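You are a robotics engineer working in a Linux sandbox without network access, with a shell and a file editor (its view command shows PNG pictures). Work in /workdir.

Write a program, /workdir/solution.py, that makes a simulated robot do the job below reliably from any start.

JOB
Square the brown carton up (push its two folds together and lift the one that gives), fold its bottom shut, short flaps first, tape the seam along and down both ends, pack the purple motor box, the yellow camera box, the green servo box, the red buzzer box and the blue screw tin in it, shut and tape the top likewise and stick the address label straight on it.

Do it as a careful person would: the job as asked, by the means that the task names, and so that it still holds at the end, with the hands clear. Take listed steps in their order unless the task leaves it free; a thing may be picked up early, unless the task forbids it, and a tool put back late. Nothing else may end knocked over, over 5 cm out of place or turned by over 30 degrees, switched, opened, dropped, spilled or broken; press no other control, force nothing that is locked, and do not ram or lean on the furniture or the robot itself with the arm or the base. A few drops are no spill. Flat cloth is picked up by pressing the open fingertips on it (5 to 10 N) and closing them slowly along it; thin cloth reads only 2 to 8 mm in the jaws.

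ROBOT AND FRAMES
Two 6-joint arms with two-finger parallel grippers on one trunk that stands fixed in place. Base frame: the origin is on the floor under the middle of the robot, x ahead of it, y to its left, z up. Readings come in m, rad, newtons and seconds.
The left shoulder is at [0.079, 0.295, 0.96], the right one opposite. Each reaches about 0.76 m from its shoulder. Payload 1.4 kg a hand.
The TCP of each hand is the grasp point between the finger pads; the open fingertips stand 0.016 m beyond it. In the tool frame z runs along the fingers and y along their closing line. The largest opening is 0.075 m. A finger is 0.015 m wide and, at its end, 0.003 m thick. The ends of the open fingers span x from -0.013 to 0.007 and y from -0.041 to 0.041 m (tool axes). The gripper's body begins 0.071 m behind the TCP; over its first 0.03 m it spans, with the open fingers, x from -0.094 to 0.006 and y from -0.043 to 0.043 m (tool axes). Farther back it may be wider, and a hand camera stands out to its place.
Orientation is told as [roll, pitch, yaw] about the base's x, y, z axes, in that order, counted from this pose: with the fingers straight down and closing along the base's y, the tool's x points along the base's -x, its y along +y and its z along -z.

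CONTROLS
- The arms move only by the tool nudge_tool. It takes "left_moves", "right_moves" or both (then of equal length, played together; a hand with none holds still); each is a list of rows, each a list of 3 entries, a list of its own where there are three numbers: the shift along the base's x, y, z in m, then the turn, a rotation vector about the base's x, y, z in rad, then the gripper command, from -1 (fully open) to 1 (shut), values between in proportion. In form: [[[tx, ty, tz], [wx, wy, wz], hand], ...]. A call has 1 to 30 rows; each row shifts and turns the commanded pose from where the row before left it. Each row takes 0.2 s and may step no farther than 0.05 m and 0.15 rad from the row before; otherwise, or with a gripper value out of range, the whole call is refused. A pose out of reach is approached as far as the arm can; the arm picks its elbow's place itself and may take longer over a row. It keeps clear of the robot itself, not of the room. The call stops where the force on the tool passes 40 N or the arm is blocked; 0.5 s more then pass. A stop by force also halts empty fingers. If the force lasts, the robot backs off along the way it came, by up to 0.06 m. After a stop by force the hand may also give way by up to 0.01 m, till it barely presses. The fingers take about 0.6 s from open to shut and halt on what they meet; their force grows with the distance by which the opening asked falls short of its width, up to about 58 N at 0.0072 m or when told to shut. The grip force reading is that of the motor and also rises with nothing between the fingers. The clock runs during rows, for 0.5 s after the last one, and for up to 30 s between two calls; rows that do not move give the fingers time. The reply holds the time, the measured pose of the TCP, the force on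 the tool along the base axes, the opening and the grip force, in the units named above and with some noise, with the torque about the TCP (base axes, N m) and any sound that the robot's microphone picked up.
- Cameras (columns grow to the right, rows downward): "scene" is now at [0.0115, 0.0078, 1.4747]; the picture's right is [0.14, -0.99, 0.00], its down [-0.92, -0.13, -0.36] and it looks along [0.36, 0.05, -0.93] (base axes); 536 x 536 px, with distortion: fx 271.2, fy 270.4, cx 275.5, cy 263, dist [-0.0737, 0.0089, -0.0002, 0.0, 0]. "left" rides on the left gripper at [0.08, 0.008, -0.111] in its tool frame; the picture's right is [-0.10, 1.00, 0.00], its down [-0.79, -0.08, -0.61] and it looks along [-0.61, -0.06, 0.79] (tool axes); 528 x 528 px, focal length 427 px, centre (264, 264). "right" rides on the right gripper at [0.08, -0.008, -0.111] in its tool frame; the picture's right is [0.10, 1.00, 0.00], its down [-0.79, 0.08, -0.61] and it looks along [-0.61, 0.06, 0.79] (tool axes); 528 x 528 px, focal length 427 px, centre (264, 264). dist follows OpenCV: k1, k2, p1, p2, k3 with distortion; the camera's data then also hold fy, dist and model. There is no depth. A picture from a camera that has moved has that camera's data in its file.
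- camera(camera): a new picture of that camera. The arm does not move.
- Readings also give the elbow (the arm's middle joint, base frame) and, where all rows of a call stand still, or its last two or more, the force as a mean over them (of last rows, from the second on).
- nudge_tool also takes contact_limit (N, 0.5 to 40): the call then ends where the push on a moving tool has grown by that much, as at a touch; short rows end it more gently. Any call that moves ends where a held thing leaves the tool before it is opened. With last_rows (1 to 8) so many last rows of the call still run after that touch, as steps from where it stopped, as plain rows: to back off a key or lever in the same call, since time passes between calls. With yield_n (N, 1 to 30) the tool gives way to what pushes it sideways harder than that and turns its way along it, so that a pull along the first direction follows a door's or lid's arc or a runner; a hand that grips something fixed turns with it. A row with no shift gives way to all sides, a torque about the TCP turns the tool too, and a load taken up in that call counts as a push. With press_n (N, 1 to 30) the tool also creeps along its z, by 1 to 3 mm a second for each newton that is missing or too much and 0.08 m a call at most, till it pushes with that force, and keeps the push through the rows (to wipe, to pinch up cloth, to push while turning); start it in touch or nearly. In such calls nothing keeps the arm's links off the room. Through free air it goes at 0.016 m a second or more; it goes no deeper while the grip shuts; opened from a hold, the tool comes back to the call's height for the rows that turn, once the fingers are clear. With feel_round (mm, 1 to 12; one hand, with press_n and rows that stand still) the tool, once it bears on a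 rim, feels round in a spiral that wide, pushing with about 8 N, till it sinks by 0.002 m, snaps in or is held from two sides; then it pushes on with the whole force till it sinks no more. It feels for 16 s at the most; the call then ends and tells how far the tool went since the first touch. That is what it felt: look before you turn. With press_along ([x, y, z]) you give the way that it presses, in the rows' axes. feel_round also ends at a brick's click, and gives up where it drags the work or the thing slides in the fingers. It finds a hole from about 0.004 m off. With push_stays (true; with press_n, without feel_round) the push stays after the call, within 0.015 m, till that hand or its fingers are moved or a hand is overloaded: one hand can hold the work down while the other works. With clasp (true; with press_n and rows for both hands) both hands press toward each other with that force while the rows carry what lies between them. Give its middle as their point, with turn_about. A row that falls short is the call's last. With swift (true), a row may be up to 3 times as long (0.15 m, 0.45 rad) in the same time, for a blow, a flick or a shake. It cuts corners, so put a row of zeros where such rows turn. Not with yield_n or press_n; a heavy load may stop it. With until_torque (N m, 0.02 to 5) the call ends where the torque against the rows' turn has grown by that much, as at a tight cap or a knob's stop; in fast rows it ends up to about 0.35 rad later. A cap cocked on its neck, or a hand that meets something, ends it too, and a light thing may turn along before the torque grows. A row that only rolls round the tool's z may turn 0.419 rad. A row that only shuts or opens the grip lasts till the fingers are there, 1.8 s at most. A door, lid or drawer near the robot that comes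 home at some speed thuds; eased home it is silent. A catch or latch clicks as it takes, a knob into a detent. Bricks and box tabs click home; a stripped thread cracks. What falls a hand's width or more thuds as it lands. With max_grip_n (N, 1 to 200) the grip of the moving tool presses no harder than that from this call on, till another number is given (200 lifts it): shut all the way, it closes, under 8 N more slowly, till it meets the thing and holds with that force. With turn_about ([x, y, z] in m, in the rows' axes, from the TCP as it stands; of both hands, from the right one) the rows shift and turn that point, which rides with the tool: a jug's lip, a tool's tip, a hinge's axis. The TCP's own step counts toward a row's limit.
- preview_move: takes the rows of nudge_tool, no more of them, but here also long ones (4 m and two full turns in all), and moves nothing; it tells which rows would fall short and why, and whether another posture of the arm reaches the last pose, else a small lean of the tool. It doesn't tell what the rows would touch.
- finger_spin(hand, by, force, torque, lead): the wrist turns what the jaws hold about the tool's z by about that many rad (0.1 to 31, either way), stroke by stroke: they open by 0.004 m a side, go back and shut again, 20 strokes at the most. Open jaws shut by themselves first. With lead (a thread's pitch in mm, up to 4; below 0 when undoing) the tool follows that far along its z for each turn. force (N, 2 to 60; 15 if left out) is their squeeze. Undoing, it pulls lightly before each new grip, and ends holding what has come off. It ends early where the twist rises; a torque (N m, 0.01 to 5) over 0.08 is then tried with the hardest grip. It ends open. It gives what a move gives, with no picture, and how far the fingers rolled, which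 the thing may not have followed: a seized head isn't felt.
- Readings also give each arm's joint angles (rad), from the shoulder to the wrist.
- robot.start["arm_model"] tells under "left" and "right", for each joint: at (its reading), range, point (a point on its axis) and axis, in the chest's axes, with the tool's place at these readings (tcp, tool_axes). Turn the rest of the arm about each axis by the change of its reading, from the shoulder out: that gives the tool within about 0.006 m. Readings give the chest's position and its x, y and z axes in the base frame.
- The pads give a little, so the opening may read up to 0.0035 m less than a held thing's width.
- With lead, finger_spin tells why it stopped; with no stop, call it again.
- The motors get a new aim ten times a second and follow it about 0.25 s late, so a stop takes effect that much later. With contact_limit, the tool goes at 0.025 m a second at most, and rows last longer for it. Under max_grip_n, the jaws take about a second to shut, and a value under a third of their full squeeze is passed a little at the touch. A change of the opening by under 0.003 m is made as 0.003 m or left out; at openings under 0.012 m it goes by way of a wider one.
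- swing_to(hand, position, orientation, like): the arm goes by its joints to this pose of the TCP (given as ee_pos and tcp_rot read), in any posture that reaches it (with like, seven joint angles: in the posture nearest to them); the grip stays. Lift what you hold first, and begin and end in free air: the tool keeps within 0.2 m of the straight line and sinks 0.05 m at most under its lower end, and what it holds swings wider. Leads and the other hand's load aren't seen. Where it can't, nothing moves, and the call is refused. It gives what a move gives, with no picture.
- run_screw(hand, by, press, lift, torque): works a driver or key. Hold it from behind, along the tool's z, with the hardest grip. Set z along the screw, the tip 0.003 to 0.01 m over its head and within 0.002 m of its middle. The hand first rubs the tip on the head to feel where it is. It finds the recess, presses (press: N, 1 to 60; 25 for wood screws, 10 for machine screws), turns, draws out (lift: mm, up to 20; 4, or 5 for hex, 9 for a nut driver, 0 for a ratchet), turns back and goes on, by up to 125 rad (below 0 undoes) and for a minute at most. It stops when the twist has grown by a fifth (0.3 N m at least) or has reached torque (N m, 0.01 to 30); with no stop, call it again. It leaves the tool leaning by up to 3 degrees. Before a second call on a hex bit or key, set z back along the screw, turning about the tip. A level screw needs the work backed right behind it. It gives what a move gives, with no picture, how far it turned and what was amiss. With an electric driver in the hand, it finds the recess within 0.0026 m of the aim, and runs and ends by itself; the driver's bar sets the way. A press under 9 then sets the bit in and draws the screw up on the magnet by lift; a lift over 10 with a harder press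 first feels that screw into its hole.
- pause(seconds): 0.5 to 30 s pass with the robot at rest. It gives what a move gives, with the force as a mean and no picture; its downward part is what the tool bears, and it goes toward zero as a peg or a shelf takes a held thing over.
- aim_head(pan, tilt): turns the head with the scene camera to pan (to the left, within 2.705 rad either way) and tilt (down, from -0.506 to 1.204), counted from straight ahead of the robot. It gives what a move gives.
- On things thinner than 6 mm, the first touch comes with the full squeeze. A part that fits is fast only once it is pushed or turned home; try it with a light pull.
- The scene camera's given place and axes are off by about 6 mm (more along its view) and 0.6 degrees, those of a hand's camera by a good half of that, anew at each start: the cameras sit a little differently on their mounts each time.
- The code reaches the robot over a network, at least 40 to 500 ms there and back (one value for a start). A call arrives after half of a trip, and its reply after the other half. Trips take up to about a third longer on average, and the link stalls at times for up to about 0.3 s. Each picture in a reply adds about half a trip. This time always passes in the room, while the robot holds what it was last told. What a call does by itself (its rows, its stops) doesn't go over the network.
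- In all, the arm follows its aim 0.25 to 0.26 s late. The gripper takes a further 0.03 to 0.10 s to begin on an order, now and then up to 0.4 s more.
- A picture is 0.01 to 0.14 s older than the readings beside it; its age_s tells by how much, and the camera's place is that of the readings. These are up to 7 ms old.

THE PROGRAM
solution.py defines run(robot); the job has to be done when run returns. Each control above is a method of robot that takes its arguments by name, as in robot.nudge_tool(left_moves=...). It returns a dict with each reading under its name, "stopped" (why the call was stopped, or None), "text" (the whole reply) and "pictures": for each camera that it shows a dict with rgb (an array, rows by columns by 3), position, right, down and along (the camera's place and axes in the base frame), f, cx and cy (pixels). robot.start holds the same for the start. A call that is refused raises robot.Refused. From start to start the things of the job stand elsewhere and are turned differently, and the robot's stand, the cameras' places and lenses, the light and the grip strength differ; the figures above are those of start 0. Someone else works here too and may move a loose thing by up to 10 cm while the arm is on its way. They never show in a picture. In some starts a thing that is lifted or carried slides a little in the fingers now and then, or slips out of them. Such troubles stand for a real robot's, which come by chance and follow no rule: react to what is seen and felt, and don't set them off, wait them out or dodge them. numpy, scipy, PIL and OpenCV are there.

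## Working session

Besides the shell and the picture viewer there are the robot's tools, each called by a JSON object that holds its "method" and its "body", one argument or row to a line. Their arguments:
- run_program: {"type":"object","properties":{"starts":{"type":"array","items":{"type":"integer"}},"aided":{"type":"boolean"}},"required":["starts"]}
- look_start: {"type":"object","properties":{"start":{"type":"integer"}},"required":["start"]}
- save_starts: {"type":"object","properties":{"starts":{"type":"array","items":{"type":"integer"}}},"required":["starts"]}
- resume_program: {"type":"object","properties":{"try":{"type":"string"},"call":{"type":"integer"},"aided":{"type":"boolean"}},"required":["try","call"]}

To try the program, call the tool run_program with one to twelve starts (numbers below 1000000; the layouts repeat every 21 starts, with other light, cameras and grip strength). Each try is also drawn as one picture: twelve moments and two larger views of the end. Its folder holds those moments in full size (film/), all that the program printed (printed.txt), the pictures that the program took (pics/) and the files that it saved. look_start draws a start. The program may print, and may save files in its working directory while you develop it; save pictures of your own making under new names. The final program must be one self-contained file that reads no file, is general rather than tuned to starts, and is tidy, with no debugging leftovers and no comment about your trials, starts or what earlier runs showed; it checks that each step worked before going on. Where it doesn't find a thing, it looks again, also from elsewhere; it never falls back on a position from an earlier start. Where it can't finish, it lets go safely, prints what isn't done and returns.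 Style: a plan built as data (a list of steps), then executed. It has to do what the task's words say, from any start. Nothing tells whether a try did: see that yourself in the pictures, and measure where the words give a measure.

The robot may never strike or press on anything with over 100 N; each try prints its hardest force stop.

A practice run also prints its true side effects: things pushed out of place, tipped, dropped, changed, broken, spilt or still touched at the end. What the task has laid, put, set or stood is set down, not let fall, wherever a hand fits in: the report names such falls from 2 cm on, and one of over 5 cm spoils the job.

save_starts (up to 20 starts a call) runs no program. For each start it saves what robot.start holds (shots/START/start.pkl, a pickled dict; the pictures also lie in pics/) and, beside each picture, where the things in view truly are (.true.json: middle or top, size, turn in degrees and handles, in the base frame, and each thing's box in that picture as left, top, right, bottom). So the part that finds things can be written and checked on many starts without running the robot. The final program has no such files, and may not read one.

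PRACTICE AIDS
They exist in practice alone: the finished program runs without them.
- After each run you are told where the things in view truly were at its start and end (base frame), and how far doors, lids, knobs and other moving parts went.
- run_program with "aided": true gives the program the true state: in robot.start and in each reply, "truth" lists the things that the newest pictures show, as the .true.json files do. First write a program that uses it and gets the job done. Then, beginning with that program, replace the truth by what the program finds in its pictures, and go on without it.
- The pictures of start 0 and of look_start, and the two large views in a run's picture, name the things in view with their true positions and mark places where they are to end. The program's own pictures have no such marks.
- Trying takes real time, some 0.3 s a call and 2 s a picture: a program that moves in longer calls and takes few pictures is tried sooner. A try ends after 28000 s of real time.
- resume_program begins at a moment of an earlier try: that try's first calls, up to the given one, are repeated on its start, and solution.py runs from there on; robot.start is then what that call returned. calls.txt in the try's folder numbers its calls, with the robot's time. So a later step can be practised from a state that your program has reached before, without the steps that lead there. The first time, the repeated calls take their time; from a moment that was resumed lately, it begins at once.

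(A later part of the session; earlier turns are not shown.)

```bash
cd /workdir && cat src/i_*.py src/j_*.py
```

```text
# ---------------------------------------------------------------------------------------------------------------------
# Moving the standing carton, folding its flaps and turning it over
# ---------------------------------------------------------------------------------------------------------------------

# Where the carton is best reached for a job, as (x, y, yaw), half the length and width that it needs there, and the
# part of that which has to be on the table.
Spot = namedtuple('Spot', 'place half foot', defaults=[HALF[:2]])
OPENING_SPOT = Spot(vec(0.47, 0.05, 90), vec(0.21, 0.125), vec(0.11, 0.14))
SHORT_FLAP_SPOT = Spot(vec(0.45, 0.03, 90), vec(0.135, 0.1))
TAPING_SPOT = Spot(vec(0.45, 0.0, 158), vec(0.15, 0.11))
PACKING_SPOT = Spot(vec(0.44, 0.03, 90), vec(0.17, 0.1))


def work_spot(cell, spot):
    """The nearest place to a spot where the carton stands well on the table and clear of other things."""
    shifts = grid(np.arange(-0.05, 0.1, 0.01), np.arange(-0.08, 0.09, 0.01), [0]).T
    middles, R = level(spot.place, TABLE + 0.04) + shifts, yawed(spot.place[2])
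    area = middles[:, None] + grid(*(np.linspace(-h, h, 9) for h in spot.half), [0]).T @ R.T
    corners = middles[:, None] + grid(*((-h, h) for h in spot.foot), [0]).T @ R.T
    cost = norm(shifts) + 5 * np.maximum(-0.004 - cell.world[BENCH].room(corners).min(1), 0)
    for name, thing in cell.world.things.items():
        if name not in (BENCH, CARTON):
            overlap = np.maximum(0.01 - box_gaps(area - 0.02 * Z * (name in SIZES), 0, thing.boxes()).min(1), 0)
            cost += overlap * (1.5 if name in SIZES else 10)
    return level(middles[cost.argmin()], spot.place[2])


def drag(cell, goal):
    """Pinches an upright flap and slides the carton to a place, or half way there."""
    carton, rig = cell.carton, cell.rig
    change, u = np.r_[goal[:2] - carton.place[:2], wrap(goal[2] - carton.place[2], 180)], np.linspace(0, 1, 7)
    fixed = cell.world.boxes(CARTON, BENCH, *cell.items())
    courses = [carton.place + change * np.stack([u ** k, u ** k, u ** (1 / k)], -1) for k in (1, 0.4, 2.5)]
    sweeps = [joined(*(carton.changed(place=place).balls(0.008) for place in course)) for course in courses]
    best = int(np.argmax([min(box_gaps(*sweep, fixed).min(), 0.01) for sweep in sweeps]))
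    cell.need_room(sweeps[best], joined(*(carton.changed(place=place).surroundings(0.024) for place in courses[best])))
    pitch, turn, aside = options(range(-50, 51, 10), (1, -1), (0, -0.03, 0.03))
    candidates = []
    for stops, side in itertools.product(([0, 0, 1, 2, 3, 4, 5, 6, 6], [0, 0, 1, 2, 3, 3]), range(4)):
        flap, places = carton.boxes()[3 * side + 2], courses[best][stops]
        if abs(carton.flaps[1, side]) > 25:
            continue
        along, turns = flap.axes[:, 1], yawed(places[:, 2] - carton.place[2])
        point = flap.centre + flap.axes[:, 0] * (PINCH - FLAP / 2) + times(aside, along) - level(carton.place)
        p = level(places) + apply(turns, point)
        p[:, [0, -1]] += 0.055 * Z
        R = turns @ tool(leaning(along, pitch), times(turn, along))
        cost = 0.003 * np.abs(pitch) + 3 * np.abs(aside) + 0.5 * (pitch * turn > 25) + 0.5 * (len(stops) < 9)
        for hand in SIDE:
            choice = cell.choose(hand, (p, R), 0.05, cost, (CARTON,))
            candidates.append(choice._replace(index=places[-1]))
    choice = best_of(*candidates)
    hand, servo = choice.hand, Servo(rig)
    cell.travel(hand, choice.way[0], 0.05)
    way = cell.confirm(CARTON, choice.way[:2], 'scene') + choice.way[2:]
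    servo.follow(hand, way[:2])
    if caught := rig.jaws(hand, 0, max_grip_n=200) > 0.001:
        rig.go({hand: [shifted(pose, servo.lead[hand]) for pose in way[2:-1]]}, step=0.012, turn=0.08)
        servo.go({hand: way[-2]})
        cell.expect(CARTON, place=choice.index)
    rig.jaws(hand, 0.04)
    rig.nudge(hand, 0.055 * Z)
    require(caught, 'the fingers missed the flap')


def slide_to(cell, spot, slack=1):
    for slack in slack + np.arange(5) / 4:
        cell.look(CARTON)
        cell.see_carton(skew=2, flaps=4)
        error = (goal := work_spot(cell, spot)) - cell.carton.place
        if norm(error[:2]) < 0.014 * slack and abs(wrap(error[2], 180)) < 4 * slack:
            return
        drag(cell, goal)
    raise Trouble('the carton does not get to its place')


def away(normal):
    """The level direction along a wall that leads away from the robot."""
    along = np.cross(normal, Z)
    return along * np.sign(along[0])


def crease_short_flap(cell, hand):
    """One hand backs the opposite wall. The other folds the flap in with one finger and then squeezes it against its
    wall, so that it stays shut."""
    carton, rig, helper = cell.carton, cell.rig, OTHER[hand]
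    side, hinge, out = carton.side(Y * SIDE[hand])
    ahead, push = away(out), 0.012
    lean, pitch, turn = options((38, 29), (5, 20, 35, 45), (1, -1))
    wall = carton.side(-out)[1] - 0.012 * ahead - 0.025 * Z
    poses = at(wall - times(vec(0.04, CARD / 2 - push), out), tool(leaning(out, lean) + times(tan(pitch), ahead),
                                                                  times(turn, ahead)), 0.018 * Z)
    brace = best_of(cell.choose(helper, poses, 0, 0.002 * (pitch - lean), (CARTON,)))

    a, r = np.arange(0, 111, 10), 0.058
    inside = np.r_[-0.035, -0.02, r * sin(a) - 0.005 * cos(a), 0.045, 0.03, 0.013, 0.003, 0.05, 0.05]
    height = np.r_[r, r, r * cos(a) + 0.002 * sin(a), [-0.02] * 5, 0.035]
    widths = np.r_[[OPEN] * (len(a) + 2), 0.055, 0.035, 0.02, 0, OPEN, OPEN]
    high, low = options(range(0, 51, 5), range(0, 36, 5))
    R = tool(leaning(ahead, low + (high - low) * (height + 0.02) / (r + 0.02)), -ahead)
    poses = at(hinge - 0.012 * ahead + times(push - inside + widths / 2, out) + times(height, Z), R, TIP)
    cost = 0.002 * high + 0.005 * low + 0.002 * np.abs(high - low)
    fold = best_of(cell.choose(hand, poses, OPEN, cost, (CARTON,), other=brace.swept))

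    way = [shifted(fold.way[0], 0.01 * out)] + [pose + (width,) for pose, width in zip(fold.way[1:], widths[1:])]
    (beside, against), way = cell.approach_carton({helper: brace.way, hand: way}, (0, OPEN)).values()
    rig.go({helper: against}, step=0.015)
    servo = Servo(rig, 0.02)
    try:
        for pose in way[1:-2]:
            servo.go({hand: pose}, hold=3 * (pose[2] == 0), max_grip_n=200)
    finally:
        rig.move({hand: shifted(way[-2], servo.lead[hand])}, 0.008, hold=1)
        rig.move({hand: way[-1]})
        rig.move({helper: beside})
    cell.carton.flaps[1, side] = 100


def fold_bottom_short_flaps(cell):
    for attempt in range(6):
        unfolded = [hand for hand, angle in zip(SIDE, cell.see_flap_pair()) if angle < 78]
        if not unfolded:
            return
        if abs(wrap(cell.carton.place[2] - SHORT_FLAP_SPOT.place[2], 180)) > 14:
            slide_to(cell, SHORT_FLAP_SPOT)
        crease_short_flap(cell, unfolded[0])
    raise Trouble('a short flap does not stay shut')


def plan_flap_pair(cell, angles, gaps, reach, face, axes, spot):
    """Waypoints for both hands' tips on the flaps to the left and right: at some angles, gaps and reaches from the
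    hinge, on the outer (1) or inner (-1) face. axes(out, ahead, pitch) gives the tool's axes."""
    choices, pitch = {}, options(range(0, 46, 5))[0]
    for hand in SIDE:
        _, hinge, out = cell.carton.side(Y * SIDE[hand])
        up, off = times(cos(angles), Z) - times(sin(angles), out), times(sin(angles), Z) + times(cos(angles), out)
        points = hinge + times(reach, up) + times(face * (CARD / 2 + gaps), off)
        R = axes(out, away(out), pitch)
        choices[hand] = best_of(cell.choose(hand, at(points, R, spot), 0, 0.005 * pitch, (CARTON,))).way
    return choices


def sweep_flap_pair(cell, ways, last, dwell=0):
    """Takes both hands through their waypoints: feeling its way up to the last one given, and briskly from there."""
    rig, ways, servo = cell.rig, cell.approach_carton(ways, (0, 0)), Servo(cell.rig)
    for i in range(last + 1):
        try:
            servo.go({hand: ways[hand][i] for hand in SIDE})
            require(i < 2 or servo.worst() < 0.022, 'a flap jams')
        except Trouble:
            rig.move({hand: ways[hand][i::-1] for hand in SIDE}, 0.015)
            raise
    if dwell:
        rig.call('pause', seconds=dwell)
    rig.go({hand: ways[hand][last + 1:] for hand in SIDE}, step=0.015)


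def fold_long_flaps(cell):
    """Folds both long flaps down at once; they spring back half way."""
    for attempt in range(4):
        now = cell.see_flap_pair()
        if now.min() > 42:
            return
        require(attempt < 3, 'the long flaps do not fold')
        first = min(now.min(), 0)
        angles = np.r_[first, first, np.linspace(first, 90, 10), 94, 70, 50, 0]
        gaps = np.r_[0.038, 0.018, np.linspace(0.0025, 0.0005, 11), 0.011, 0.016, 0]
        ways = plan_flap_pair(cell, angles, gaps, np.r_[[0.058] * 15, 0.085], 1, lambda out, ahead, pitch: tool(
            leaning(-out, 33) + times(tan(pitch * np.interp(angles, (0, 94), (1, 0.7))), ahead), -ahead), TIP)
        sweep_flap_pair(cell, ways, 12)
        cell.expect_flap_pair(52)


def flare_short_flaps(cell):
    """Bends the top's short flaps outwards, out of the way of the packing hands."""
    for attempt in range(4):
        now = cell.see_flap_pair()
        if now.max() < -22:
            return
        require(attempt < 3, 'the short flaps do not stay open')
        first = max(now.max(), 0)
        angles = np.r_[first, first, np.linspace(first + 10, -70, 6), -50, -30, -20]
        ways = plan_flap_pair(cell, angles, np.r_[0.022, 0.022, np.zeros(9)], np.r_[0.095, [0.055] * 9, 0.1], -1,
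                              lambda out, ahead, pitch: tool(leaning(-out, 30) + times(tan(pitch), ahead), out),
                              CORNER)
        sweep_flap_pair(cell, ways, 7)
        cell.expect_flap_pair(-33)


def fold_top_short_flaps(cell):
    """Folds both short flaps far into the carton and holds them there, so that they spring back no more than level."""
    for attempt in range(4):
        now = cell.see_flap_pair()
        if now.min() > 77:
            return
        require(attempt < 3, 'the short flaps do not stay shut')
        first = min(now.min() - 5, 50)
        angles = np.r_[first, first, np.linspace(first, 128 + 5 * attempt, 13), 100, 80, 60, 40, 20]
        lean = np.interp(angles, (0, 100), (50, 29))
        ways = plan_flap_pair(cell, angles, np.r_[0.03, 0.015, np.zeros(17), 0.01], np.r_[0.07, [0.055] * 18, 0.07], 1,
                              lambda out, ahead, pitch: tool(leaning(-out, lean) + times(tan(pitch), ahead), out),
                              vec(-0.013, 0, 0.016))
        sweep_flap_pair(cell, ways, 14, 22)
        cell.expect_flap_pair(82)


def swing_over(cell):
    """Both hands clamp the open flaps that the carton stands on between their fingertips, off its middle. Lifted, it
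    swings over about that line, and is set down on its taped end."""
    carton, rig, left = cell.carton, cell.rig, cell.carton.side(Y)[2]
    ahead, pivot = away(left), vec(0.04, 0, -0.088)
    turns = vec(0, 5, 10, 20, 30, 40, 50, 60, 70, 80, 90, 100, 110, 120, 131, 140, 150, 155, 160, 165, 170, 175, 180)
    swing = about(-Y, turns)
    rise = np.maximum(*(apply(swing, pivot + vec(HALF[0], 0, z))[:, 2] for z in (LONG_HINGE + FLAP, 0.001 - HALF[2])))
    rise += np.interp(turns, (131, 150, 155), (0, 0.015, 0))
    forth = apply(swing, pivot + 0.012 * Z)[:, 0] + np.interp(turns, (0, 90, 140, 165), (0, 0.02, 0.03, -0.01))
    line = level(carton.place, TABLE) + times(forth, ahead) + times(rise, Z)
    line = np.vstack([line[0] + 0.02 * Z, line[0], line, line[-1], line[-1] + 0.05 * Z])
    gaps = np.r_[0.025, 0.008, np.zeros(len(turns)), 0.03, 0.035]
    cell.need_room(joined(carton.balls(0.006), carton.changed(place=carton.place + 0.025 * ahead).balls(0.006)))
    ways, (pitch, lean) = {}, options((40, 30, 50), (35, 28))
    for hand in SIDE:
        out, cost = left * SIDE[hand], 0.005 * np.abs(pitch - 40) - 0.01 * lean
        R = tool(leaning(-out, lean) + times(tan(pitch), ahead), -ahead)
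        poses = at(line + times(HALF[1] + 0.002 + gaps, out), R, CORNER)
        ways[hand] = best_of(cell.choose(hand, poses, 0, cost, (CARTON,), room=0.008)).way
    ways, servo = cell.approach_carton(ways, (0, 0)), Servo(rig, 0.02)
    servo.go({hand: ways[hand][1] for hand in SIDE})
    servo.lead = {hand: lead / 2 for hand, lead in servo.lead.items()}
    for stage in np.split(np.arange(2, len(turns) + 2), (1, 3, 5, 7, 9, 11, 13, 15, 17, 19, 21, 22)):
        servo.press({hand: [ways[hand][i] for i in stage] for hand in SIDE},
                    {hand: 7 * SIDE[hand] * left for hand in SIDE}, CORNER)
    rig.go({hand: ways[hand][-2:] for hand in SIDE}, step=0.008)
    cell.expect(CARTON, place=carton.place + ahead * (forth[-1] + pivot[0]), flaps=np.array([[90.0] * 4, [0.0] * 4]))


def turn_over(cell):
    bottom_up = np.array([[0.0] * 4, [90.0] * 4])
    for attempt in range(4):
        cell.look(CARTON)
        if cell.carton.changed(flaps=bottom_up).tape_shares(*cell.pictures('scene'))[0] < 0.4:
            cell.expect(CARTON, flaps=bottom_up[::-1].copy())
            return cell.see_carton(3, 1, 6)
        require(attempt < 3, 'the carton does not turn over')
        cell.expect(CARTON, flaps=bottom_up)
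        swing_over(cell)


# ---------------------------------------------------------------------------------------------------------------------
# Picking the things up, setting them aside and packing them
# ---------------------------------------------------------------------------------------------------------------------

# The hand that packs a thing, its place in the carton (to the left, ahead) and how far the hand may lean there. The
# places leave room for the short flaps to be folded far in.
Slot = namedtuple('Slot', 'hand left ahead leans')
SLOTS = {TIN: Slot('right', 0.085, 0, (36, 50)), RED: Slot('left', -0.068, 0, (25, 40)),
         GREEN: Slot('right', 0.030, 0.027, (12, 25)), YELLOW: Slot('right', -0.014, 0.027, (5, 12)),
         PURPLE: Slot('left', -0.005, -0.028, (5, 15))}
FLOOR = TABLE + 0.0065
Grasp = namedtuple('Grasp', 'choice pitch width')
Held = namedtuple('Held', 'name item width pose way')   # its pose in the tool frame, and the way it was taken by


def grasps(item, crosswise=True, awkward=False):
    """Ways to take a thing from above: groups of (facing, pitch, offset from its middle, width between the jaws)."""
    pitches = range(-15 * awkward, 56, 5)
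    if item.round:
        return [(*options(range(0, 360, 15), pitches, [0]), item.size[0])]
    groups = ((90, 270), *item.size[:2]), ((0, 180), *item.size[1::-1])
    return [(*options(item.place[2] + vec(*turns), pitches, vec(0, 1, -1)[:1 + 2 * awkward] * (depth / 2 - 0.011)), width)
            for turns, width, depth in groups[:1 + crosswise]]


def grasp_poses(item, facing, pitch, offset, heights):
    point = level(item.place, TABLE + max(item.size[2] - 0.012, 0.02)) + times(offset, heading(facing))
    return point + times(heights, Z), tool(leaning(heading(facing), pitch), -heading(facing))


def plan_grasp(cell, name):
    """The best grasp from which a thing can be lowered into its slot."""
    item, slot, found = cell.world[name], SLOTS[name], []
    for (facing, pitch, offset, width), slack in itertools.product(grasps(item, name != RED), (0.02, 0.013)):
        mismatch = np.abs(pitch - np.clip(pitch, *slot.leans))
        cost = 0.006 * mismatch + 0.001 * np.abs(pitch - np.mean(slot.leans)) + 9 * (mismatch > 25) - 15 * slack
        poses = grasp_poses(item, facing, pitch, offset, vec(0.06, 0.03, 0))
        choice = cell.choose(slot.hand, poses, width + slack, cost, (name, BENCH), room=0.008)
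        if choice.way and mismatch[choice.index] <= 25:
            found.append(Grasp(choice, pitch[choice.index, 0], width + slack))
    return max(found, key=lambda grasp: grasp.choice.score, default=None)


def pick(cell, name, hand, way, width):
    """Takes a thing by way of three waypoints and lifts it."""
    rig = cell.rig
    cell.travel(hand, way[0], width)
    way = cell.confirm(name, way, hand, 'scene')
    Servo(rig).follow(hand, [way[1], way[2], way[2]])
    item = cell.world[name]
    if np.abs(rig.jaws(hand, 0, max_grip_n=20) - item.size).min() > 0.006:
        rig.jaws(hand, width)
        rig.move({hand: way[0]}, 0.02)
        raise Trouble(f'the fingers missed the {name}')
    (p, R), (centre, axes) = rig.pose(hand), cell.world.things.pop(name).pose()
    spot = (centre - p) @ R * vec(1, 0, 1)
    cell.load[hand] = np.array([np.r_[spot, norm(item.size) / 2 - 0.008]])
    cell.held[hand] = Held(name, item, rig.opening(hand), (spot, R.T @ axes), way)
    with carrying(cell, hand):
        rig.go({hand: way[0]}, step=0.02)


@contextlib.contextmanager
def carrying(cell, hand):
    """Watches over the thing in a hand. If it gets lost on the way, it has to be looked for afresh."""
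    held = cell.held[hand]
    try:
        yield
    finally:
        if cell.rig.opening(hand) < held.width - 0.008:
            cell.load[hand], cell.world.things[held.name] = NO_LOAD, cell.held.pop(hand).item
            cell.lost.add(held.name)
            raise Trouble(f'the {held.name} slipped out of the fingers')


def set_down(cell, hand, way):
    """Lowers the thing in a hand along some waypoints, opens the jaws a little and comes back the same way."""
    servo = Servo(cell.rig)
    with carrying(cell, hand):
        cell.travel(hand, way[0])
        for pose in way:
            servo.go({hand: pose}, step=0.015)
            require(cell.rig.opening(hand) > cell.held[hand].width - 0.008, 'the hand is empty')
    cell.rig.jaws(hand, cell.held.pop(hand).width + 0.012)
    cell.load[hand] = NO_LOAD
    cell.rig.go({hand: [shifted(pose, servo.lead[hand]) for pose in way[-2::-1]]}, step=0.02)


def free_places(cell, name, keep_out):
    """Places on the table for a thing, the best first: near, clear of all else, and outside the work's area."""
    item, world = cell.world[name], cell.world
    points = grid(np.arange(0.28, 0.66, 0.015), np.arange(-0.5, 0.5, 0.015), [TABLE + item.height]).T
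    points = points[(world[BENCH].room(points) > 0.035) & (norm(points - item.pose()[0]) < 0.3)]
    gap = box_gaps(points[:, None], 0.03, world.boxes(name, BENCH)).min(1)
    if keep_out:
        gap = np.minimum(gap, (norm(points[:, None] - keep_out[0]) - keep_out[1]).min(1) - 0.022)
    middle = level(work_spot(cell, TAPING_SPOT), points[0, 2])
    cost = (0.3 * norm(points - item.pose()[0]) + 2 * np.maximum(0.04 - gap, 0)
            + 2 * np.maximum(0.21 - norm(points - middle), 0)
            + np.maximum(0.04 - box_gaps(points[:, None], 0.03, (cell.gun_rest or world[GUN]).boxes()).min(1), 0))
    return points[gap > 0.012][np.argsort(cost[gap > 0.012])]


def set_aside(cell, name, keep_out=None):
    """Moves a thing to a free place, turned so that it can be packed from there. Returns whether there was a way."""
    item, world, home = cell.world[name], cell.world, cell.rig.arms[SLOTS[name].hand].home
    blocked = None
    for point in free_places(cell, name, keep_out)[:120:3]:
        moved = item.changed(place=level(point, bearing(point - home) + 90))
        cell.world = world.having({name: moved})
        later = plan_grasp(cell, name)
        cell.world = world
        if not later or later.choice.blockers:
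            continue
        found, period = [], 180 if item.size[0] > item.size[1] else 90
        for (facing, pitch, offset, width), hand, slack in itertools.product(grasps(item, True, True), SIDE, (0.02, 0.013)):
            turn = wrap(moved.place[2] - item.place[2], period) * (not item.round)
            poses = zip(grasp_poses(item, facing, pitch, offset, vec(0.06, 0.03, 0)),
                        grasp_poses(moved, facing + turn, pitch, offset, vec(0.06, 0.02, 0.001)))
            poses = [np.concatenate([np.broadcast_to(part, (len(pitch), 3) + part.shape[2:]) for part in pair], 1)
                     for pair in poses]
            cost = 0.002 * np.abs(pitch) + 12 * np.abs(offset) - 15 * slack
            choice = cell.choose(hand, poses, width + slack, cost, (name, BENCH), room=0.008)
            found.append((choice, width + slack))
        choice, width = max(found, key=lambda pair: pair[0].score)
        if choice.way and not choice.blockers:
            break
        blocked = blocked or choice.blockers and choice
    else:
        if blocked:
            raise InTheWay(blocked.blockers, blocked.swept)
        return False
    pick(cell, name, choice.hand, choice.way[:3], width)
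    set_down(cell, choice.hand, choice.way[3:])
    cell.world.things[name] = moved
    return True


def plan_descent(cell, name, grasp):
    """Waypoints that lower the thing in the hand into its slot."""
    slot, carton = SLOTS[name], cell.carton
    (_, item, width, held, _), left = cell.held[slot.hand], carton.side(Y)[2]
    ahead, inwards = away(left), -left * SIDE[slot.hand]
    lean, extra = options(np.linspace(*slot.leans, 4), range(0, 41, 8))
    u = vec(1, 0.75, 0.5, 0.25, 0.1, 0)
    R = about(np.cross(-Z, ahead), 7 * slot.ahead / 0.027) @ tool(leaning(inwards, lean), -inwards)
    corners = held[0] + grid(*((-h, h) for h in item.size / 2 * (0.85, 0.85, 1) ** np.int_(item.round))).T @ held[1].T
    drop = apply(R[:, :, None], corners)[..., 2].min(-1)
    middle = level(carton.place) + left * slot.left + ahead * slot.ahead
    p = level(middle - apply(R, held[0])) + times(FLOOR + 0.001 - drop, Z)
    p = p + times(u, 0.165 * Z - 0.6 * slot.ahead * ahead)
    outwards = heading(bearing(middle - cell.rig.arms[slot.hand].home))
    R = about(np.cross(outwards, Z), extra * np.maximum(2 * u - 1, 0)) @ R
    walls = [plate._replace(half=plate.half - 0.004) for plate in carton.boxes()]
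    load, cell.load[slot.hand] = cell.load[slot.hand], NO_LOAD
    choice = cell.choose(slot.hand, (p, R), width + 0.004, 0.006 * np.abs(lean - grasp.pitch) + 0.002 * extra,
                         (CARTON, BENCH), walls, room=0.008)
    cell.load[slot.hand] = load
    return best_of(choice).way


def in_carton(cell, name, pictures):
    """Whether pictures show a thing's colour inside the carton."""
    item, (p, R) = Item(name), cell.carton.pose()
    points = level(p, FLOOR + 0.8 * item.size[2]) + grid(np.arange(-0.104, 0.105, 0.004),
                                                         np.arange(-0.068, 0.069, 0.004), [0]).T @ R.T
    for picture in pictures:
        shown = points[sample(picture.likeness(item.colour) * picture.clear, picture.project(points)[:, None])[:, 0] > 0.5]
        for plate in cell.carton.solids():
            shown = shown[entry(plate.corners, picture.p, shown - picture.p) > 1]
        if len(shown) * 0.004 ** 2 > 0.15 * item.area:
            return True
    return False


def make_graspable(cell, name):
    """Sets a thing down where the packing hand can take it; if it stands too near the carton, that goes away first."""
    if not set_aside(cell, name):
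        carton = cell.carton
        drag(cell, carton.place + 0.06 * unit(level(carton.place - cell.world[name].place)))
        cell.look(CARTON, name)
        require(set_aside(cell, name, carton.surroundings(0.03)), f'the {name} cannot be taken')
    cell.look(name)


def is_packed(cell, name, closely):
    """Looks for a thing in the carton: with the head, and closely with a hand as well."""
    cell.park()
    if in_carton(cell, name, cell.pictures('scene')):
        return True
    views = (cell.view(hand, cell.carton.pose()[0], 0.1 * X - 0.25 * SIDE[hand] * Y - Z, 0.3) for hand in SIDE)
    return closely and any(in_carton(cell, name, [view]) for view in views)


def pack(cell, name):
    hand = SLOTS[name].hand
    cell.look(CARTON)
    if not is_packed(cell, name, name in cell.lost):
        cell.look(name)
        if not plan_grasp(cell, name):
            make_graspable(cell, name)
        slide_to(cell, PACKING_SPOT, 2)
        require(grasp := plan_grasp(cell, name), f'the {name} cannot be taken')
        item = cell.world[name]
        pick(cell, name, hand, best_of(grasp.choice).way, grasp.width)
        set_down(cell, hand, plan_descent(cell, name, grasp))
        if not in_carton(cell, name, cell.pictures(hand, 'scene')) and not is_packed(cell, name, True):
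            cell.world.things[name] = item
            cell.lost.add(name)
            raise Trouble(f'the {name} is not in the carton')
    cell.world.things.pop(name, None)
    cell.lost.discard(name)
```

```bash
cd /workdir && cat src/k_*.py src/l_*.py
```

```text
# ---------------------------------------------------------------------------------------------------------------------
# The tape gun
# ---------------------------------------------------------------------------------------------------------------------

# The gun is moved about with the hand's camera towards its handle's end, but taping needs the camera towards the
# nose. The wrist can only take it that way once it has been laid down crosswise.
Grip = namedtuple('Grip', 'spot axes')                  # the TCP and the tool's axes in the gun's frame
GUN_WEIGHT, GUN_MIDDLE = 5.0, vec(0.02, 0, 0)
GUN_DROOP = vec(0.02, 0.0067, 0.0148, 0.461, 0.491, 0.762), vec(0.002, 0.008, 0.047)
GRIP_GIVE = 1 / 33                                      # rad per N m that the gun turns in the jaws
HANDLE = 0.0217


def gun_grip(camera_side, pitch=20):
    return Grip(vec(-0.06, -0.017, -0.003), tool(leaning(X, pitch), camera_side * X))


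def hand_on_gun(p, R, grip):
    return p + apply(R, grip.spot), R @ grip.axes


def hold_gun(cell, grip):
    cell.grip = grip
    cell.load['right'] = np.c_[(GUN_BALLS[:, :3] - grip.spot) @ grip.axes, GUN_BALLS[:, 3]]
    cell.rig.arms['right'].payload = GUN_WEIGHT, (GUN_MIDDLE - grip.spot) @ grip.axes
    cell.rig.renew_aim('right')


def drop_gun(cell, gun):
    cell.grip, cell.load['right'], cell.world.things[GUN] = None, NO_LOAD, gun
    cell.rig.arms['right'].payload = 0.0, np.zeros(3)
    cell.rig.renew_aim('right')


def held_gun(cell):
    """The pose of the gun in the hand."""
    (p, R), grip = cell.rig.pose('right'), cell.grip
    return at(p, R @ grip.axes.T, grip.spot)


def check_gun(cell):
    if cell.rig.opening('right') < HANDLE / 2:
        p, R = held_gun(cell)
        drop_gun(cell, Gun(level(p, bearing(R[:, 0]))))
        cell.lost.add(GUN)
        raise Trouble('the tape gun slipped out of the fingers')


def measure_grip(cell, *cameras):
    """Finds how the gun sits in the jaws."""
    check_gun(cell)
    (p, R), grip, screens = cell.rig.pose('right'), cell.grip, cell.world.screens()
    pictures = [cell.rig.picture(camera) for camera in cameras]

    def changed(values):
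        return Grip(grip.spot + values[:3], spin(values[3:]) @ grip.axes)

    def stage(values):
        return gun_solids(*at(p, R @ changed(values).axes.T, changed(values).spot)) + screens, pictures

    result = fit(stage, np.zeros(6), vec(0.006, 0.002, 0.006, 0.03, 0.09, 0.02), (1, 0.5, 0.2), (3, 2, 1.2))
    require(result.match > 0.7 * GOOD_MATCH, 'the tape gun is not to be made out in the hand')
    hold_gun(cell, changed(result.values))


def gun_command(cell, pose, force=np.zeros(3)):
    """The command under which the hand with the gun rests at a pose while the roller is pushed with a force."""
    arm, grip = cell.rig.arms['right'], cell.grip
    q = arm.joints(*pose)
    require(np.isfinite(q).all(), 'a pose is out of reach')
    droop = GUN_DROOP[0] * arm.torques(q, GUN_DROOP[1] @ grip.axes, -Z)
    return arm.pose(q - droop - JOINT_GIVE * arm.torques(q, (ROLLER - grip.spot) @ grip.axes, force))


def gun_ways(gun, grip, heights):
    p, R = hand_on_gun(*gun.pose(), grip)
    return p + times(heights, Z), np.broadcast_to(R, (len(heights), 3, 3))


def take_gun(cell, grips, rest=None):
    """Takes the gun by its handle, with the best of some grips. It is to be laid down at rest, or where it was."""
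    cell.look(GUN)
    rig, gun, servo = cell.rig, cell.world[GUN], Servo(cell.rig)
    poses = [np.array(part) for part in zip(*(gun_ways(gun, grip, vec(0.07, 0.035, 0)) for grip in grips))]
    choice = best_of(cell.choose('right', poses, 0.05, 0.02 * np.arange(len(grips)), (GUN, BENCH)))
    cell.travel('right', choice.way[0], 0.05)
    way = cell.confirm(GUN, choice.way, 'right', 'scene')
    servo.follow('right', [way[1], way[2], way[2]], 0.02)
    if abs(rig.jaws('right', 0, max_grip_n=200) - HANDLE) > 0.005:
        rig.jaws('right', 0.05)
        rig.move({'right': way[0]})
        raise Trouble('the fingers missed the tape gun')
    gun = cell.world.things.pop(GUN)
    cell.gun_home, cell.gun_rest = cell.gun_home or gun, rest or gun
    hold_gun(cell, grips[choice.index])
    rig.move({'right': shifted(way[2], 0.1 * Z)}, 0.02, hold=1)
    measure_grip(cell, 'right', 'scene')


def lay_gun(cell):
    rig, servo, gun = cell.rig, Servo(cell.rig), cell.gun_rest
    way = [gun_command(cell, pose) for pose in zip(*gun_ways(gun, cell.grip, vec(0.09, 0.03, 0.003)))]
    try:
        cell.travel('right', way[0])
    finally:
        check_gun(cell)
    measure_grip(cell, 'right', 'scene')
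    way = list(zip(*gun_ways(gun, cell.grip, vec(0.04, 0.015, 0.001))))
    for pose in way:
        rig.move({'right': gun_command(cell, shifted(pose, servo.lead['right']))}, 0.012, hold=1)
        servo.lead['right'] -= 0.8 * (rig.pose('right')[0] - pose[0])
    rig.jaws('right', 0.05)
    drop_gun(cell, gun)
    rig.go({'right': shifted(way[-1], 0.08 * Z)}, step=0.025)


def crosswise_place(cell, home):
    """A place near its home where the gun can lie crosswise, in reach of both grips and out of the work's way."""
    world, arm = cell.world, cell.rig.arms['right']
    x, y, yaw = grid(np.arange(0.36, 0.62, 0.02), np.arange(-0.42, -0.24, 0.015), range(55, 111, 6))
    R = yawed(yaw)
    p = np.stack([x, y, 0 * x + TABLE + Gun.height], -1) - R @ ROLL
    margin = np.min([arm.reach(shifted(hand_on_gun(p, R, gun_grip(side)), z * Z)) for side in (1, -1) for z in (0, 0.1)], 0)
    support = np.minimum(world[BENCH].room(p + R @ ROLL) - 0.06, world[BENCH].room(p + R @ ROLLER) - 0.01)
    centres = p[:, None] + GUN_BALLS[:, :3] @ np.swapaxes(R, 1, 2)
    middle = level(work_spot(cell, TAPING_SPOT), p[0, 2])
    cost = (3 * np.maximum(0.25 - margin, 0) + 9 * (margin < 0.06) + 9 * (support < 0)
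            + 8 * np.maximum(0.2 - norm(centres - middle).min(1), 0) + 0.2 * norm(p - home.pose()[0]))
    for side in (1, -1):
        hands = arm.joints(*hand_on_gun(p, R, gun_grip(side))), cell.hand('right', 0.05)
        cost += 9 * ~(arm.gaps(*hands, world.boxes(BENCH, GUN, CARTON, *cell.items())).min(1) > 0.012)
    for name in set(world.things) - {BENCH, GUN, CARTON}:
        gap = box_gaps(centres, GUN_BALLS[:, 3], world[name].boxes()).min(1)
        cost += (gap < 0.008) * (0.5 if name in cell.items() else 9) + 4 * np.clip(0.04 - gap, 0, 0.04)
    require(cost.min() < 9, 'there is no place to lay the tape gun crosswise')
    return Gun(level(p[cost.argmin()], yaw[cost.argmin()]))


def carrying_grips():
    return [gun_grip(-1, pitch) for pitch in (20, 30, 10)]


def taping_grips():
    return [gun_grip(1, pitch) for pitch in (20, 15)]


def lay_gun_crosswise(cell):
    cell.look(GUN)
    if abs(wrap(cell.world[GUN].place[2] - 80)) > 35:
        cell.gun_rest = crosswise_place(cell, cell.gun_home or cell.world[GUN])
        cell.need_room(cell.gun_rest.balls(0.015))
        take_gun(cell, carrying_grips(), cell.gun_rest)
        lay_gun(cell)


def put_gun_back(cell):
    home = cell.gun_home
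    for attempt in range(4):
        cell.look(GUN)
        error = cell.world[GUN].place - home.place
        if norm(error[:2]) < 0.025 and abs(wrap(error[2])) < 12:
            return
        require(attempt < 3, 'the tape gun does not get back to its place')
        take_gun(cell, carrying_grips(), home)
        lay_gun(cell)


class Roller:
    """Guides the gun's roller in the middle plane of the carton and follows the faces that it feels. A point of its
    path is (s, z, tilt): along the seam towards the robot and up from the carton's middle, and the handle's slope."""

    def __init__(self, cell):
        self.cell, self.lead = cell, np.zeros(3)
        self.middle, self.along = cell.carton.pose()[0], cell.carton.side(-X)[2]

    def axes(self, tilt):
        nose, back = -cos(tilt) * self.along - sin(tilt) * Z, cos(tilt) * Z - sin(tilt) * self.along
        return np.array([nose, back, np.cross(nose, back)]).T

    def pose(self, s, z, tilt, shift=0.0):
        point, R = self.middle + s * self.along + z * Z + shift, self.axes(tilt)
        return hand_on_gun(point - R @ ROLLER, R, self.cell.grip)

    def give(self, tilt, force):
        """How far the roller yields to a force as the gun turns in the jaws."""
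        R = self.axes(tilt)
        lever = R @ (ROLLER - self.cell.grip.spot)
        return np.cross(R[:, 2], lever) * (R[:, 2] @ np.cross(lever, force)) * GRIP_GIVE

    def felt(self, normal):
        """The force on the roller, from how far the joints trail their command."""
        rig, grip, arm = self.cell.rig, self.cell.grip, self.cell.rig.arms['right']
        q, trust = rig.joints('right'), 1 / vec(2, 4, 4, 10, 10, 10)
        trail = q - arm.joints(*rig.aim['right']) - GUN_DROOP[0] * arm.torques(q, GUN_DROOP[1] @ grip.axes, -Z)
        per_newton = JOINT_GIVE * arm.torques(q, (ROLLER - grip.spot) @ grip.axes, normal) * trust
        return per_newton @ (trail * trust) / (per_newton @ per_newton)

    def go(self, s, z, tilt, face=0, force=0.0, left=None):
        """Moves to a point, pressing on a face: -90 is the far wall, 0 the top and 90 the near wall."""
        cell, normal = self.cell, self.along * sin(face) + Z * cos(face)
        pose = self.pose(s, z, tilt, self.lead - self.give(tilt, normal * force))
        try:
            cell.rig.go({'right': gun_command(cell, pose, normal * force), **({'left': left} if left else {})},
                    step=0.008, turn=0.05)
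        finally:
            check_gun(cell)
        p, R = held_gun(cell)
        miss = p + R @ ROLLER - (self.middle + s * self.along + z * Z)
        miss += self.give(tilt, normal * self.felt(normal)) if force else 0
        depth = normal * (normal @ miss) * (force > 0)
        self.lead = np.clip(self.lead - 0.6 * (miss - depth), -0.015, 0.015)
        if force >= 3:
            self.middle = self.middle + 0.7 * depth
            require(norm(miss) < 0.018, 'the roller has lost the carton')

    def round_edge(self, s, faces, tilt):
        for face in faces:
            self.go(s + 0.0135 * sin(face), 0.047 + 0.0135 * cos(face), tilt)

    def sweep(self, points):
        """The balls of the right arm and the gun at some points of the path."""
        arm = self.cell.rig.arms['right']
        q = np.array([arm.joints(*self.pose(*point)) for point in points])
        require(arm.margin(q).min() > 0, 'the tape gun cannot reach the whole seam')
        return joined(arm.balls(q, self.cell.hand('right')))


LEG = 0.006                                             # the roller's height on the walls at the ends of the tape
FAR_WALL = [(-0.147, 0.015, 78), (-0.124, LEG, 78), (-0.103, 0.06, 76)]
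NEAR_WALL = [(0.1, 0.058, 42), (0.124, 0.047, 40), (0.124, LEG, 38), (0.13, LEG, 62), (0.165, LEG, 62)]


def plan_flap_hold(cell, roller):
    """Waypoints for the left jaws to press both long flaps down, astride the seam."""
    s, pitch = options((0.03, 0.045, 0.06), (30, 20, 40))
    heights, widths = vec(0.115, 0.1, 0.085, 0.07, 0.058, 0.05, 0.047), vec(55, 55, 55, 47.5, 41.5, 37.5, 36) / 1000
    poses = at(roller.middle + times(s, roller.along) + times(heights, Z),
               tool(leaning(-roller.along, pitch), roller.along), vec(0.003, 0, 0.016))
    choice = best_of(cell.choose('left', poses, 0.055, 3 * s + 0.005 * np.abs(pitch - 30), (CARTON,),
                                 other=roller.sweep(FAR_WALL)))
    return [pose + (width,) for pose, width in zip(choice.way, widths)]


def plan_top_hold(cell, roller):
    """Waypoints for the left fingertips to press on the top, clear of the gun at the near wall."""
    arm, left = cell.rig.arms['left'], np.cross(roller.along, Z)
    s, pitch, swing, roll = options((-0.05, -0.03), range(10, 51, 10), range(-100, 1, 20), range(0, 360, 30))
    R = tool(leaning(yawed(swing) @ -roller.along, pitch), yawed(roll) @ roller.along)
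    poses = at(roller.middle + times(s, roller.along) + 0.035 * left + times(HALF[2] + vec(0.03, 0.008, 0), Z), R, 0.018 * Z)
    points, axes, p, _ = arm.chain(arm.joints(poses[0][:, -1], R[:, 0]))
    twist = np.nan_to_num(norm((np.cross(p[:, None] - points, Z) * axes).sum(-1)[:, 3:]))
    top = Box(roller.middle, yawed(bearing(roller.along)), HALF - 0.014 * Z)
    return best_of(cell.choose('left', poses, 0, 1.5 * twist, (CARTON,), [top], roller.sweep(NEAR_WALL))).way


def run_tape(cell):
    """Rolls the tape up the far wall, along the seam and down the near wall, and cuts it there."""
    rig, roller, left_arm = cell.rig, Roller(cell), cell.rig.arms['left']
    along, press = roller.along, 4.5
    hold, pressed = plan_flap_hold(cell, roller), 0.018 * Z
    cell.travel('right', gun_command(cell, roller.pose(*FAR_WALL[0])))
    roller.go(-0.142, LEG, 78)
    measure_grip(cell, 'right', 'scene')
    cell.travel('left', hold[0])
    servo = Servo(rig)
    for pose in hold[:-1]:
        servo.go({'left': pose})
    down = shifted(hold[-1], level(servo.lead['left']))
    rig.go({'left': left_arm.pressing(down, 16 * Z, pressed)}, step=0.005, turn=0.03, hold=2)
    cell.expect_flap_pair(90)
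    cell.measure_carton(cell.pictures('scene', 'left', 'right'), 0.5)
    roller.middle = cell.carton.pose()[0]

    for force in press, press + 1.5:
        rig.sounds.clear()
        roller.go(-0.135, LEG, 78)
        roller.go(-0.128, LEG, 78)
        roller.go(-0.124, LEG, 78, -90, 1)
        roller.go(-0.124, LEG, 78, -90, force, left_arm.pressing(down, 16 * Z + (force - 1) * along, pressed))
        for z in (0.016, 0.026, 0.036, 0.04):
            roller.go(-0.124, z, 78, -90, force)
        roller.go(-0.126, 0.04, 78, left=left_arm.pressing(down, 10 * Z, pressed))
        if any('rip' in sound for sound in rig.sounds):
            break
    else:
        raise Trouble('the tape does not stick to the far wall')
    roller.round_edge(-HALF[0], (-90, -45, 0), 77)
    roller.go(-0.103, 0.059, 76)
    for s, force in ((-0.103, 2), (-0.103, press), (-0.095, press)):
        roller.go(s, 0.057, 76, 0, force)

    rig.go({'left': down}, step=0.008)
    aside = 0.025 * Z + 0.11 * np.cross(along, Z) + 0.04 * along
    rig.go({'left': [shifted(down, 0.02 * Z), shifted(down[:2], aside) + (0,)]}, step=0.02)
    for s in (-0.07, -0.04, -0.01, 0.02, 0.05, 0.08, 0.092):
        roller.go(s, 0.057, np.interp(s, (-0.1, 0.1), (74, 43)), 0, press)

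    over, close, down = plan_top_hold(cell, roller)
    cell.travel('left', over, 0)
    servo = Servo(rig)
    servo.go({'left': close})
    down = shifted(down, level(servo.lead['left']))
    rig.go({'left': down}, step=0.01)
    rig.go({'left': left_arm.pressing(down, 18 * Z, pressed)}, step=0.005, turn=0.03, hold=2)
    roller.go(0.103, 0.057, 41, 0, press)
    roller.go(0.103, 0.06, 41)
    roller.round_edge(HALF[0], (0, 45, 90), 38)
    roller.go(0.127, 0.037, 38)
    roller.go(0.124, 0.037, 38, 90, 1.5)
    roller.go(0.124, 0.037, 38, 90, press, left_arm.pressing(down, 18 * Z - 3 * along, pressed))
    for z in (0.026, 0.016, LEG):
        roller.go(0.124, z, 38, 90, press)
    for s, tilt in ((0.124, 46), (0.125, 54), (0.13, 62)):
        roller.go(s, LEG, tilt, 90, 2.9)
    rig.go({'right': shifted(rig.aim['right'], 0.04 * along), 'left': left_arm.pressing(down, 10 * Z, pressed)}, step=0.01)
    rig.go({'left': [down, over]}, step=0.01)


def tape_seam(cell):
    for attempt in range(3):
        lay_gun_crosswise(cell)
        cell.look(CARTON)
        if min(cell.carton.tape_shares(cell.see_carton(0.5, 0, 6))) > 0.7:
            cell.carton.flaps[1] = 90
            return
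        require(attempt < 2, 'the tape does not cover the seam and its ends')
        take_gun(cell, taping_grips())
        run_tape(cell)
        cell.park('left')
        lay_gun(cell)


# ---------------------------------------------------------------------------------------------------------------------
# The label
# ---------------------------------------------------------------------------------------------------------------------

LABEL_BITE = 0.018                                      # how far the fingertips reach over the label's free end
LABEL_ASIDE = 0.033                                     # from the seam to the label's middle


def label_axes(ahead, slope, swing, turn):
    """Tool axes with the jaws above and below a label that slopes down ahead; the fingers are swung in its plane."""
    down, across = times(cos(slope), ahead) - times(sin(slope), Z), np.cross(Z, ahead)
    return tool(times(cos(swing), down) + times(sin(swing), across),
                times(turn * cos(swing), across) - times(turn * sin(swing), down))


def plan_label(cell):
    """Waypoints for the left hand to pull the label off the feeder and to lay it on the carton."""
    (centre, A), carton = cell.world[FEEDER].pose(), cell.carton
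    inwards, ahead = -A[:, 0], carton.side(X)[2]
    slope, swing, turn, side = options((20, 28, 36), range(-60, 61, 15), (-1, 1), (1, -1))
    s = LABEL_BITE - LABEL[0] / 2 - vec(0.058, 0.038, 0.023, 0.01, 0, 0.002, 0.01, 0.023, 0.038, 0.048)
    z = vec(0.005, 0, 0, 0, 0, 0.012, 0.03, 0.055, 0.08, 0.12)
    taking = at(centre + times(s, inwards) + times(z, Z), label_axes(inwards, slope, swing, turn), TIP)
    z = vec(0.1, 0.08, 0.068, 0.055, 0.04, 0.025, 0.014, 0.007)
    s = np.r_[[-0.02] * 3, LABEL[0] / 2 - np.sqrt((LABEL[0] - LABEL_BITE) ** 2 - z[3:] ** 2)]
    s, z = np.r_[s, s[-1] - vec(0.008, 0.016, 0.025, 0.04, 0.06)], np.r_[z, 0.0146, 0.016, 0.018, 0.021, 0.05]
    middle = carton.pose()[0] + HALF[2] * Z + times(side * LABEL_ASIDE, np.cross(Z, ahead))
    laying = at(middle + times(s, ahead) + times(z, Z), label_axes(ahead, np.maximum(slope - 6, 22), swing, turn), TIP)
    poses = [np.concatenate([np.broadcast_to(part, taking[0].shape[:1] + (count,) + part.shape[2:])
                             for part, count in zip(pair, (10, len(s)))], 1) for pair in zip(taking, laying)]
    top = Box(*carton.pose(), HALF - 0.024 * Z)
    cost = 0.01 * slope + 0.003 * np.abs(swing) + 0.03 * (turn - side)
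    choice = best_of(cell.choose('left', poses, 0.03, cost, (FEEDER, CARTON), [top]))
    return choice.way[:10], choice.way[10:], middle[choice.index, 0], ahead


def plan_wipe(cell, middle, ahead, holding):
    """Waypoints for the right fingertips to press the label on, from its far part to the end that was held."""
    arm = cell.rig.arms['left']
    pitch, swing, turn = options((20, 30, 40), range(0, 360, 30), (1, -1))
    R = tool(leaning(heading(swing), pitch), times(turn, np.cross(Z, ahead)))
    poses = at(middle + times(vec(0.035, 0.035, 0.035, 0), ahead) + times(vec(0.03, 0.008, 0, 0), Z), R, TIP + 0.002 * Z)
    top = Box(*cell.carton.pose(), HALF - 0.014 * Z)
    return best_of(cell.choose('right', poses, 0, 0.003 * pitch, (CARTON,), [top],
                               arm.balls(arm.joints(*holding), hand_balls(0.014)), 0.02)).way


def lay_label(cell, taking, laying, middle, ahead):
    """The left hand lays the label down, far end first; the right one presses it on before the left one lets go."""
    rig, servo = cell.rig, Servo(cell.rig)
    over, close, far, halfway = plan_wipe(cell, middle, ahead, laying[7])
    cell.travel('left', taking[0], 0.032)
    taking = cell.confirm(FEEDER, taking, 'left', 'scene')
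    servo.follow('left', taking[:5], 0.008)
    rig.jaws('left', 0, max_grip_n=200)
    servo.follow('left', taking[5:], 0.008)
    cell.expect(FEEDER, loaded=False)
    R = laying[0][1]
    cell.load['left'] = np.array([np.r_[TIP + (s * ahead + y * np.cross(Z, ahead) + z * Z) @ R, 0.02]
                                  for y in (-0.02, 0.02) for s, z in ((0.02, -0.012), (0.06, -0.045))])
    cell.travel('left', laying[0])
    cell.load['left'], servo = NO_LOAD, Servo(rig)
    servo.follow('left', laying[1:8], 0.008)
    cell.travel('right', over, 0)
    servo.go({'right': close})
    for pose in far, halfway:
        servo.press({'right': [pose]}, {'right': 6 * Z}, step=0.006, hold=1)
    rig.jaws('left', 0.014)
    servo.follow('left', laying[8:], 0.008)
    cell.park('left')
    servo.press({'right': [shifted(halfway, -0.05 * ahead)]}, {'right': 6 * Z}, step=0.006, hold=1)
    rig.go({'right': shifted(halfway, 0.04 * Z - 0.05 * ahead)})


def stick_label(cell):
    cell.look(CARTON)
    feeder = cell.world[FEEDER].changed(loaded=True)
    cell.world.things[FEEDER], result = cell.world.refine(FEEDER, feeder, cell.pictures('scene'))
    require(result.match > GOOD_MATCH, 'there is no label on the feeder')
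    taking, laying, middle, ahead = plan_label(cell)
    lay_label(cell, taking, laying, middle, ahead)
    cell.look(CARTON)
    label, result = cell.world.refine(CARTON, Label(level(middle, bearing(ahead))), cell.pictures('scene'), 2)
    require(result.match > GOOD_MATCH, 'the label is not on the carton')
    require(abs(wrap(label.place[2] - cell.carton.place[2], 180)) < 8, 'the label is askew')
```

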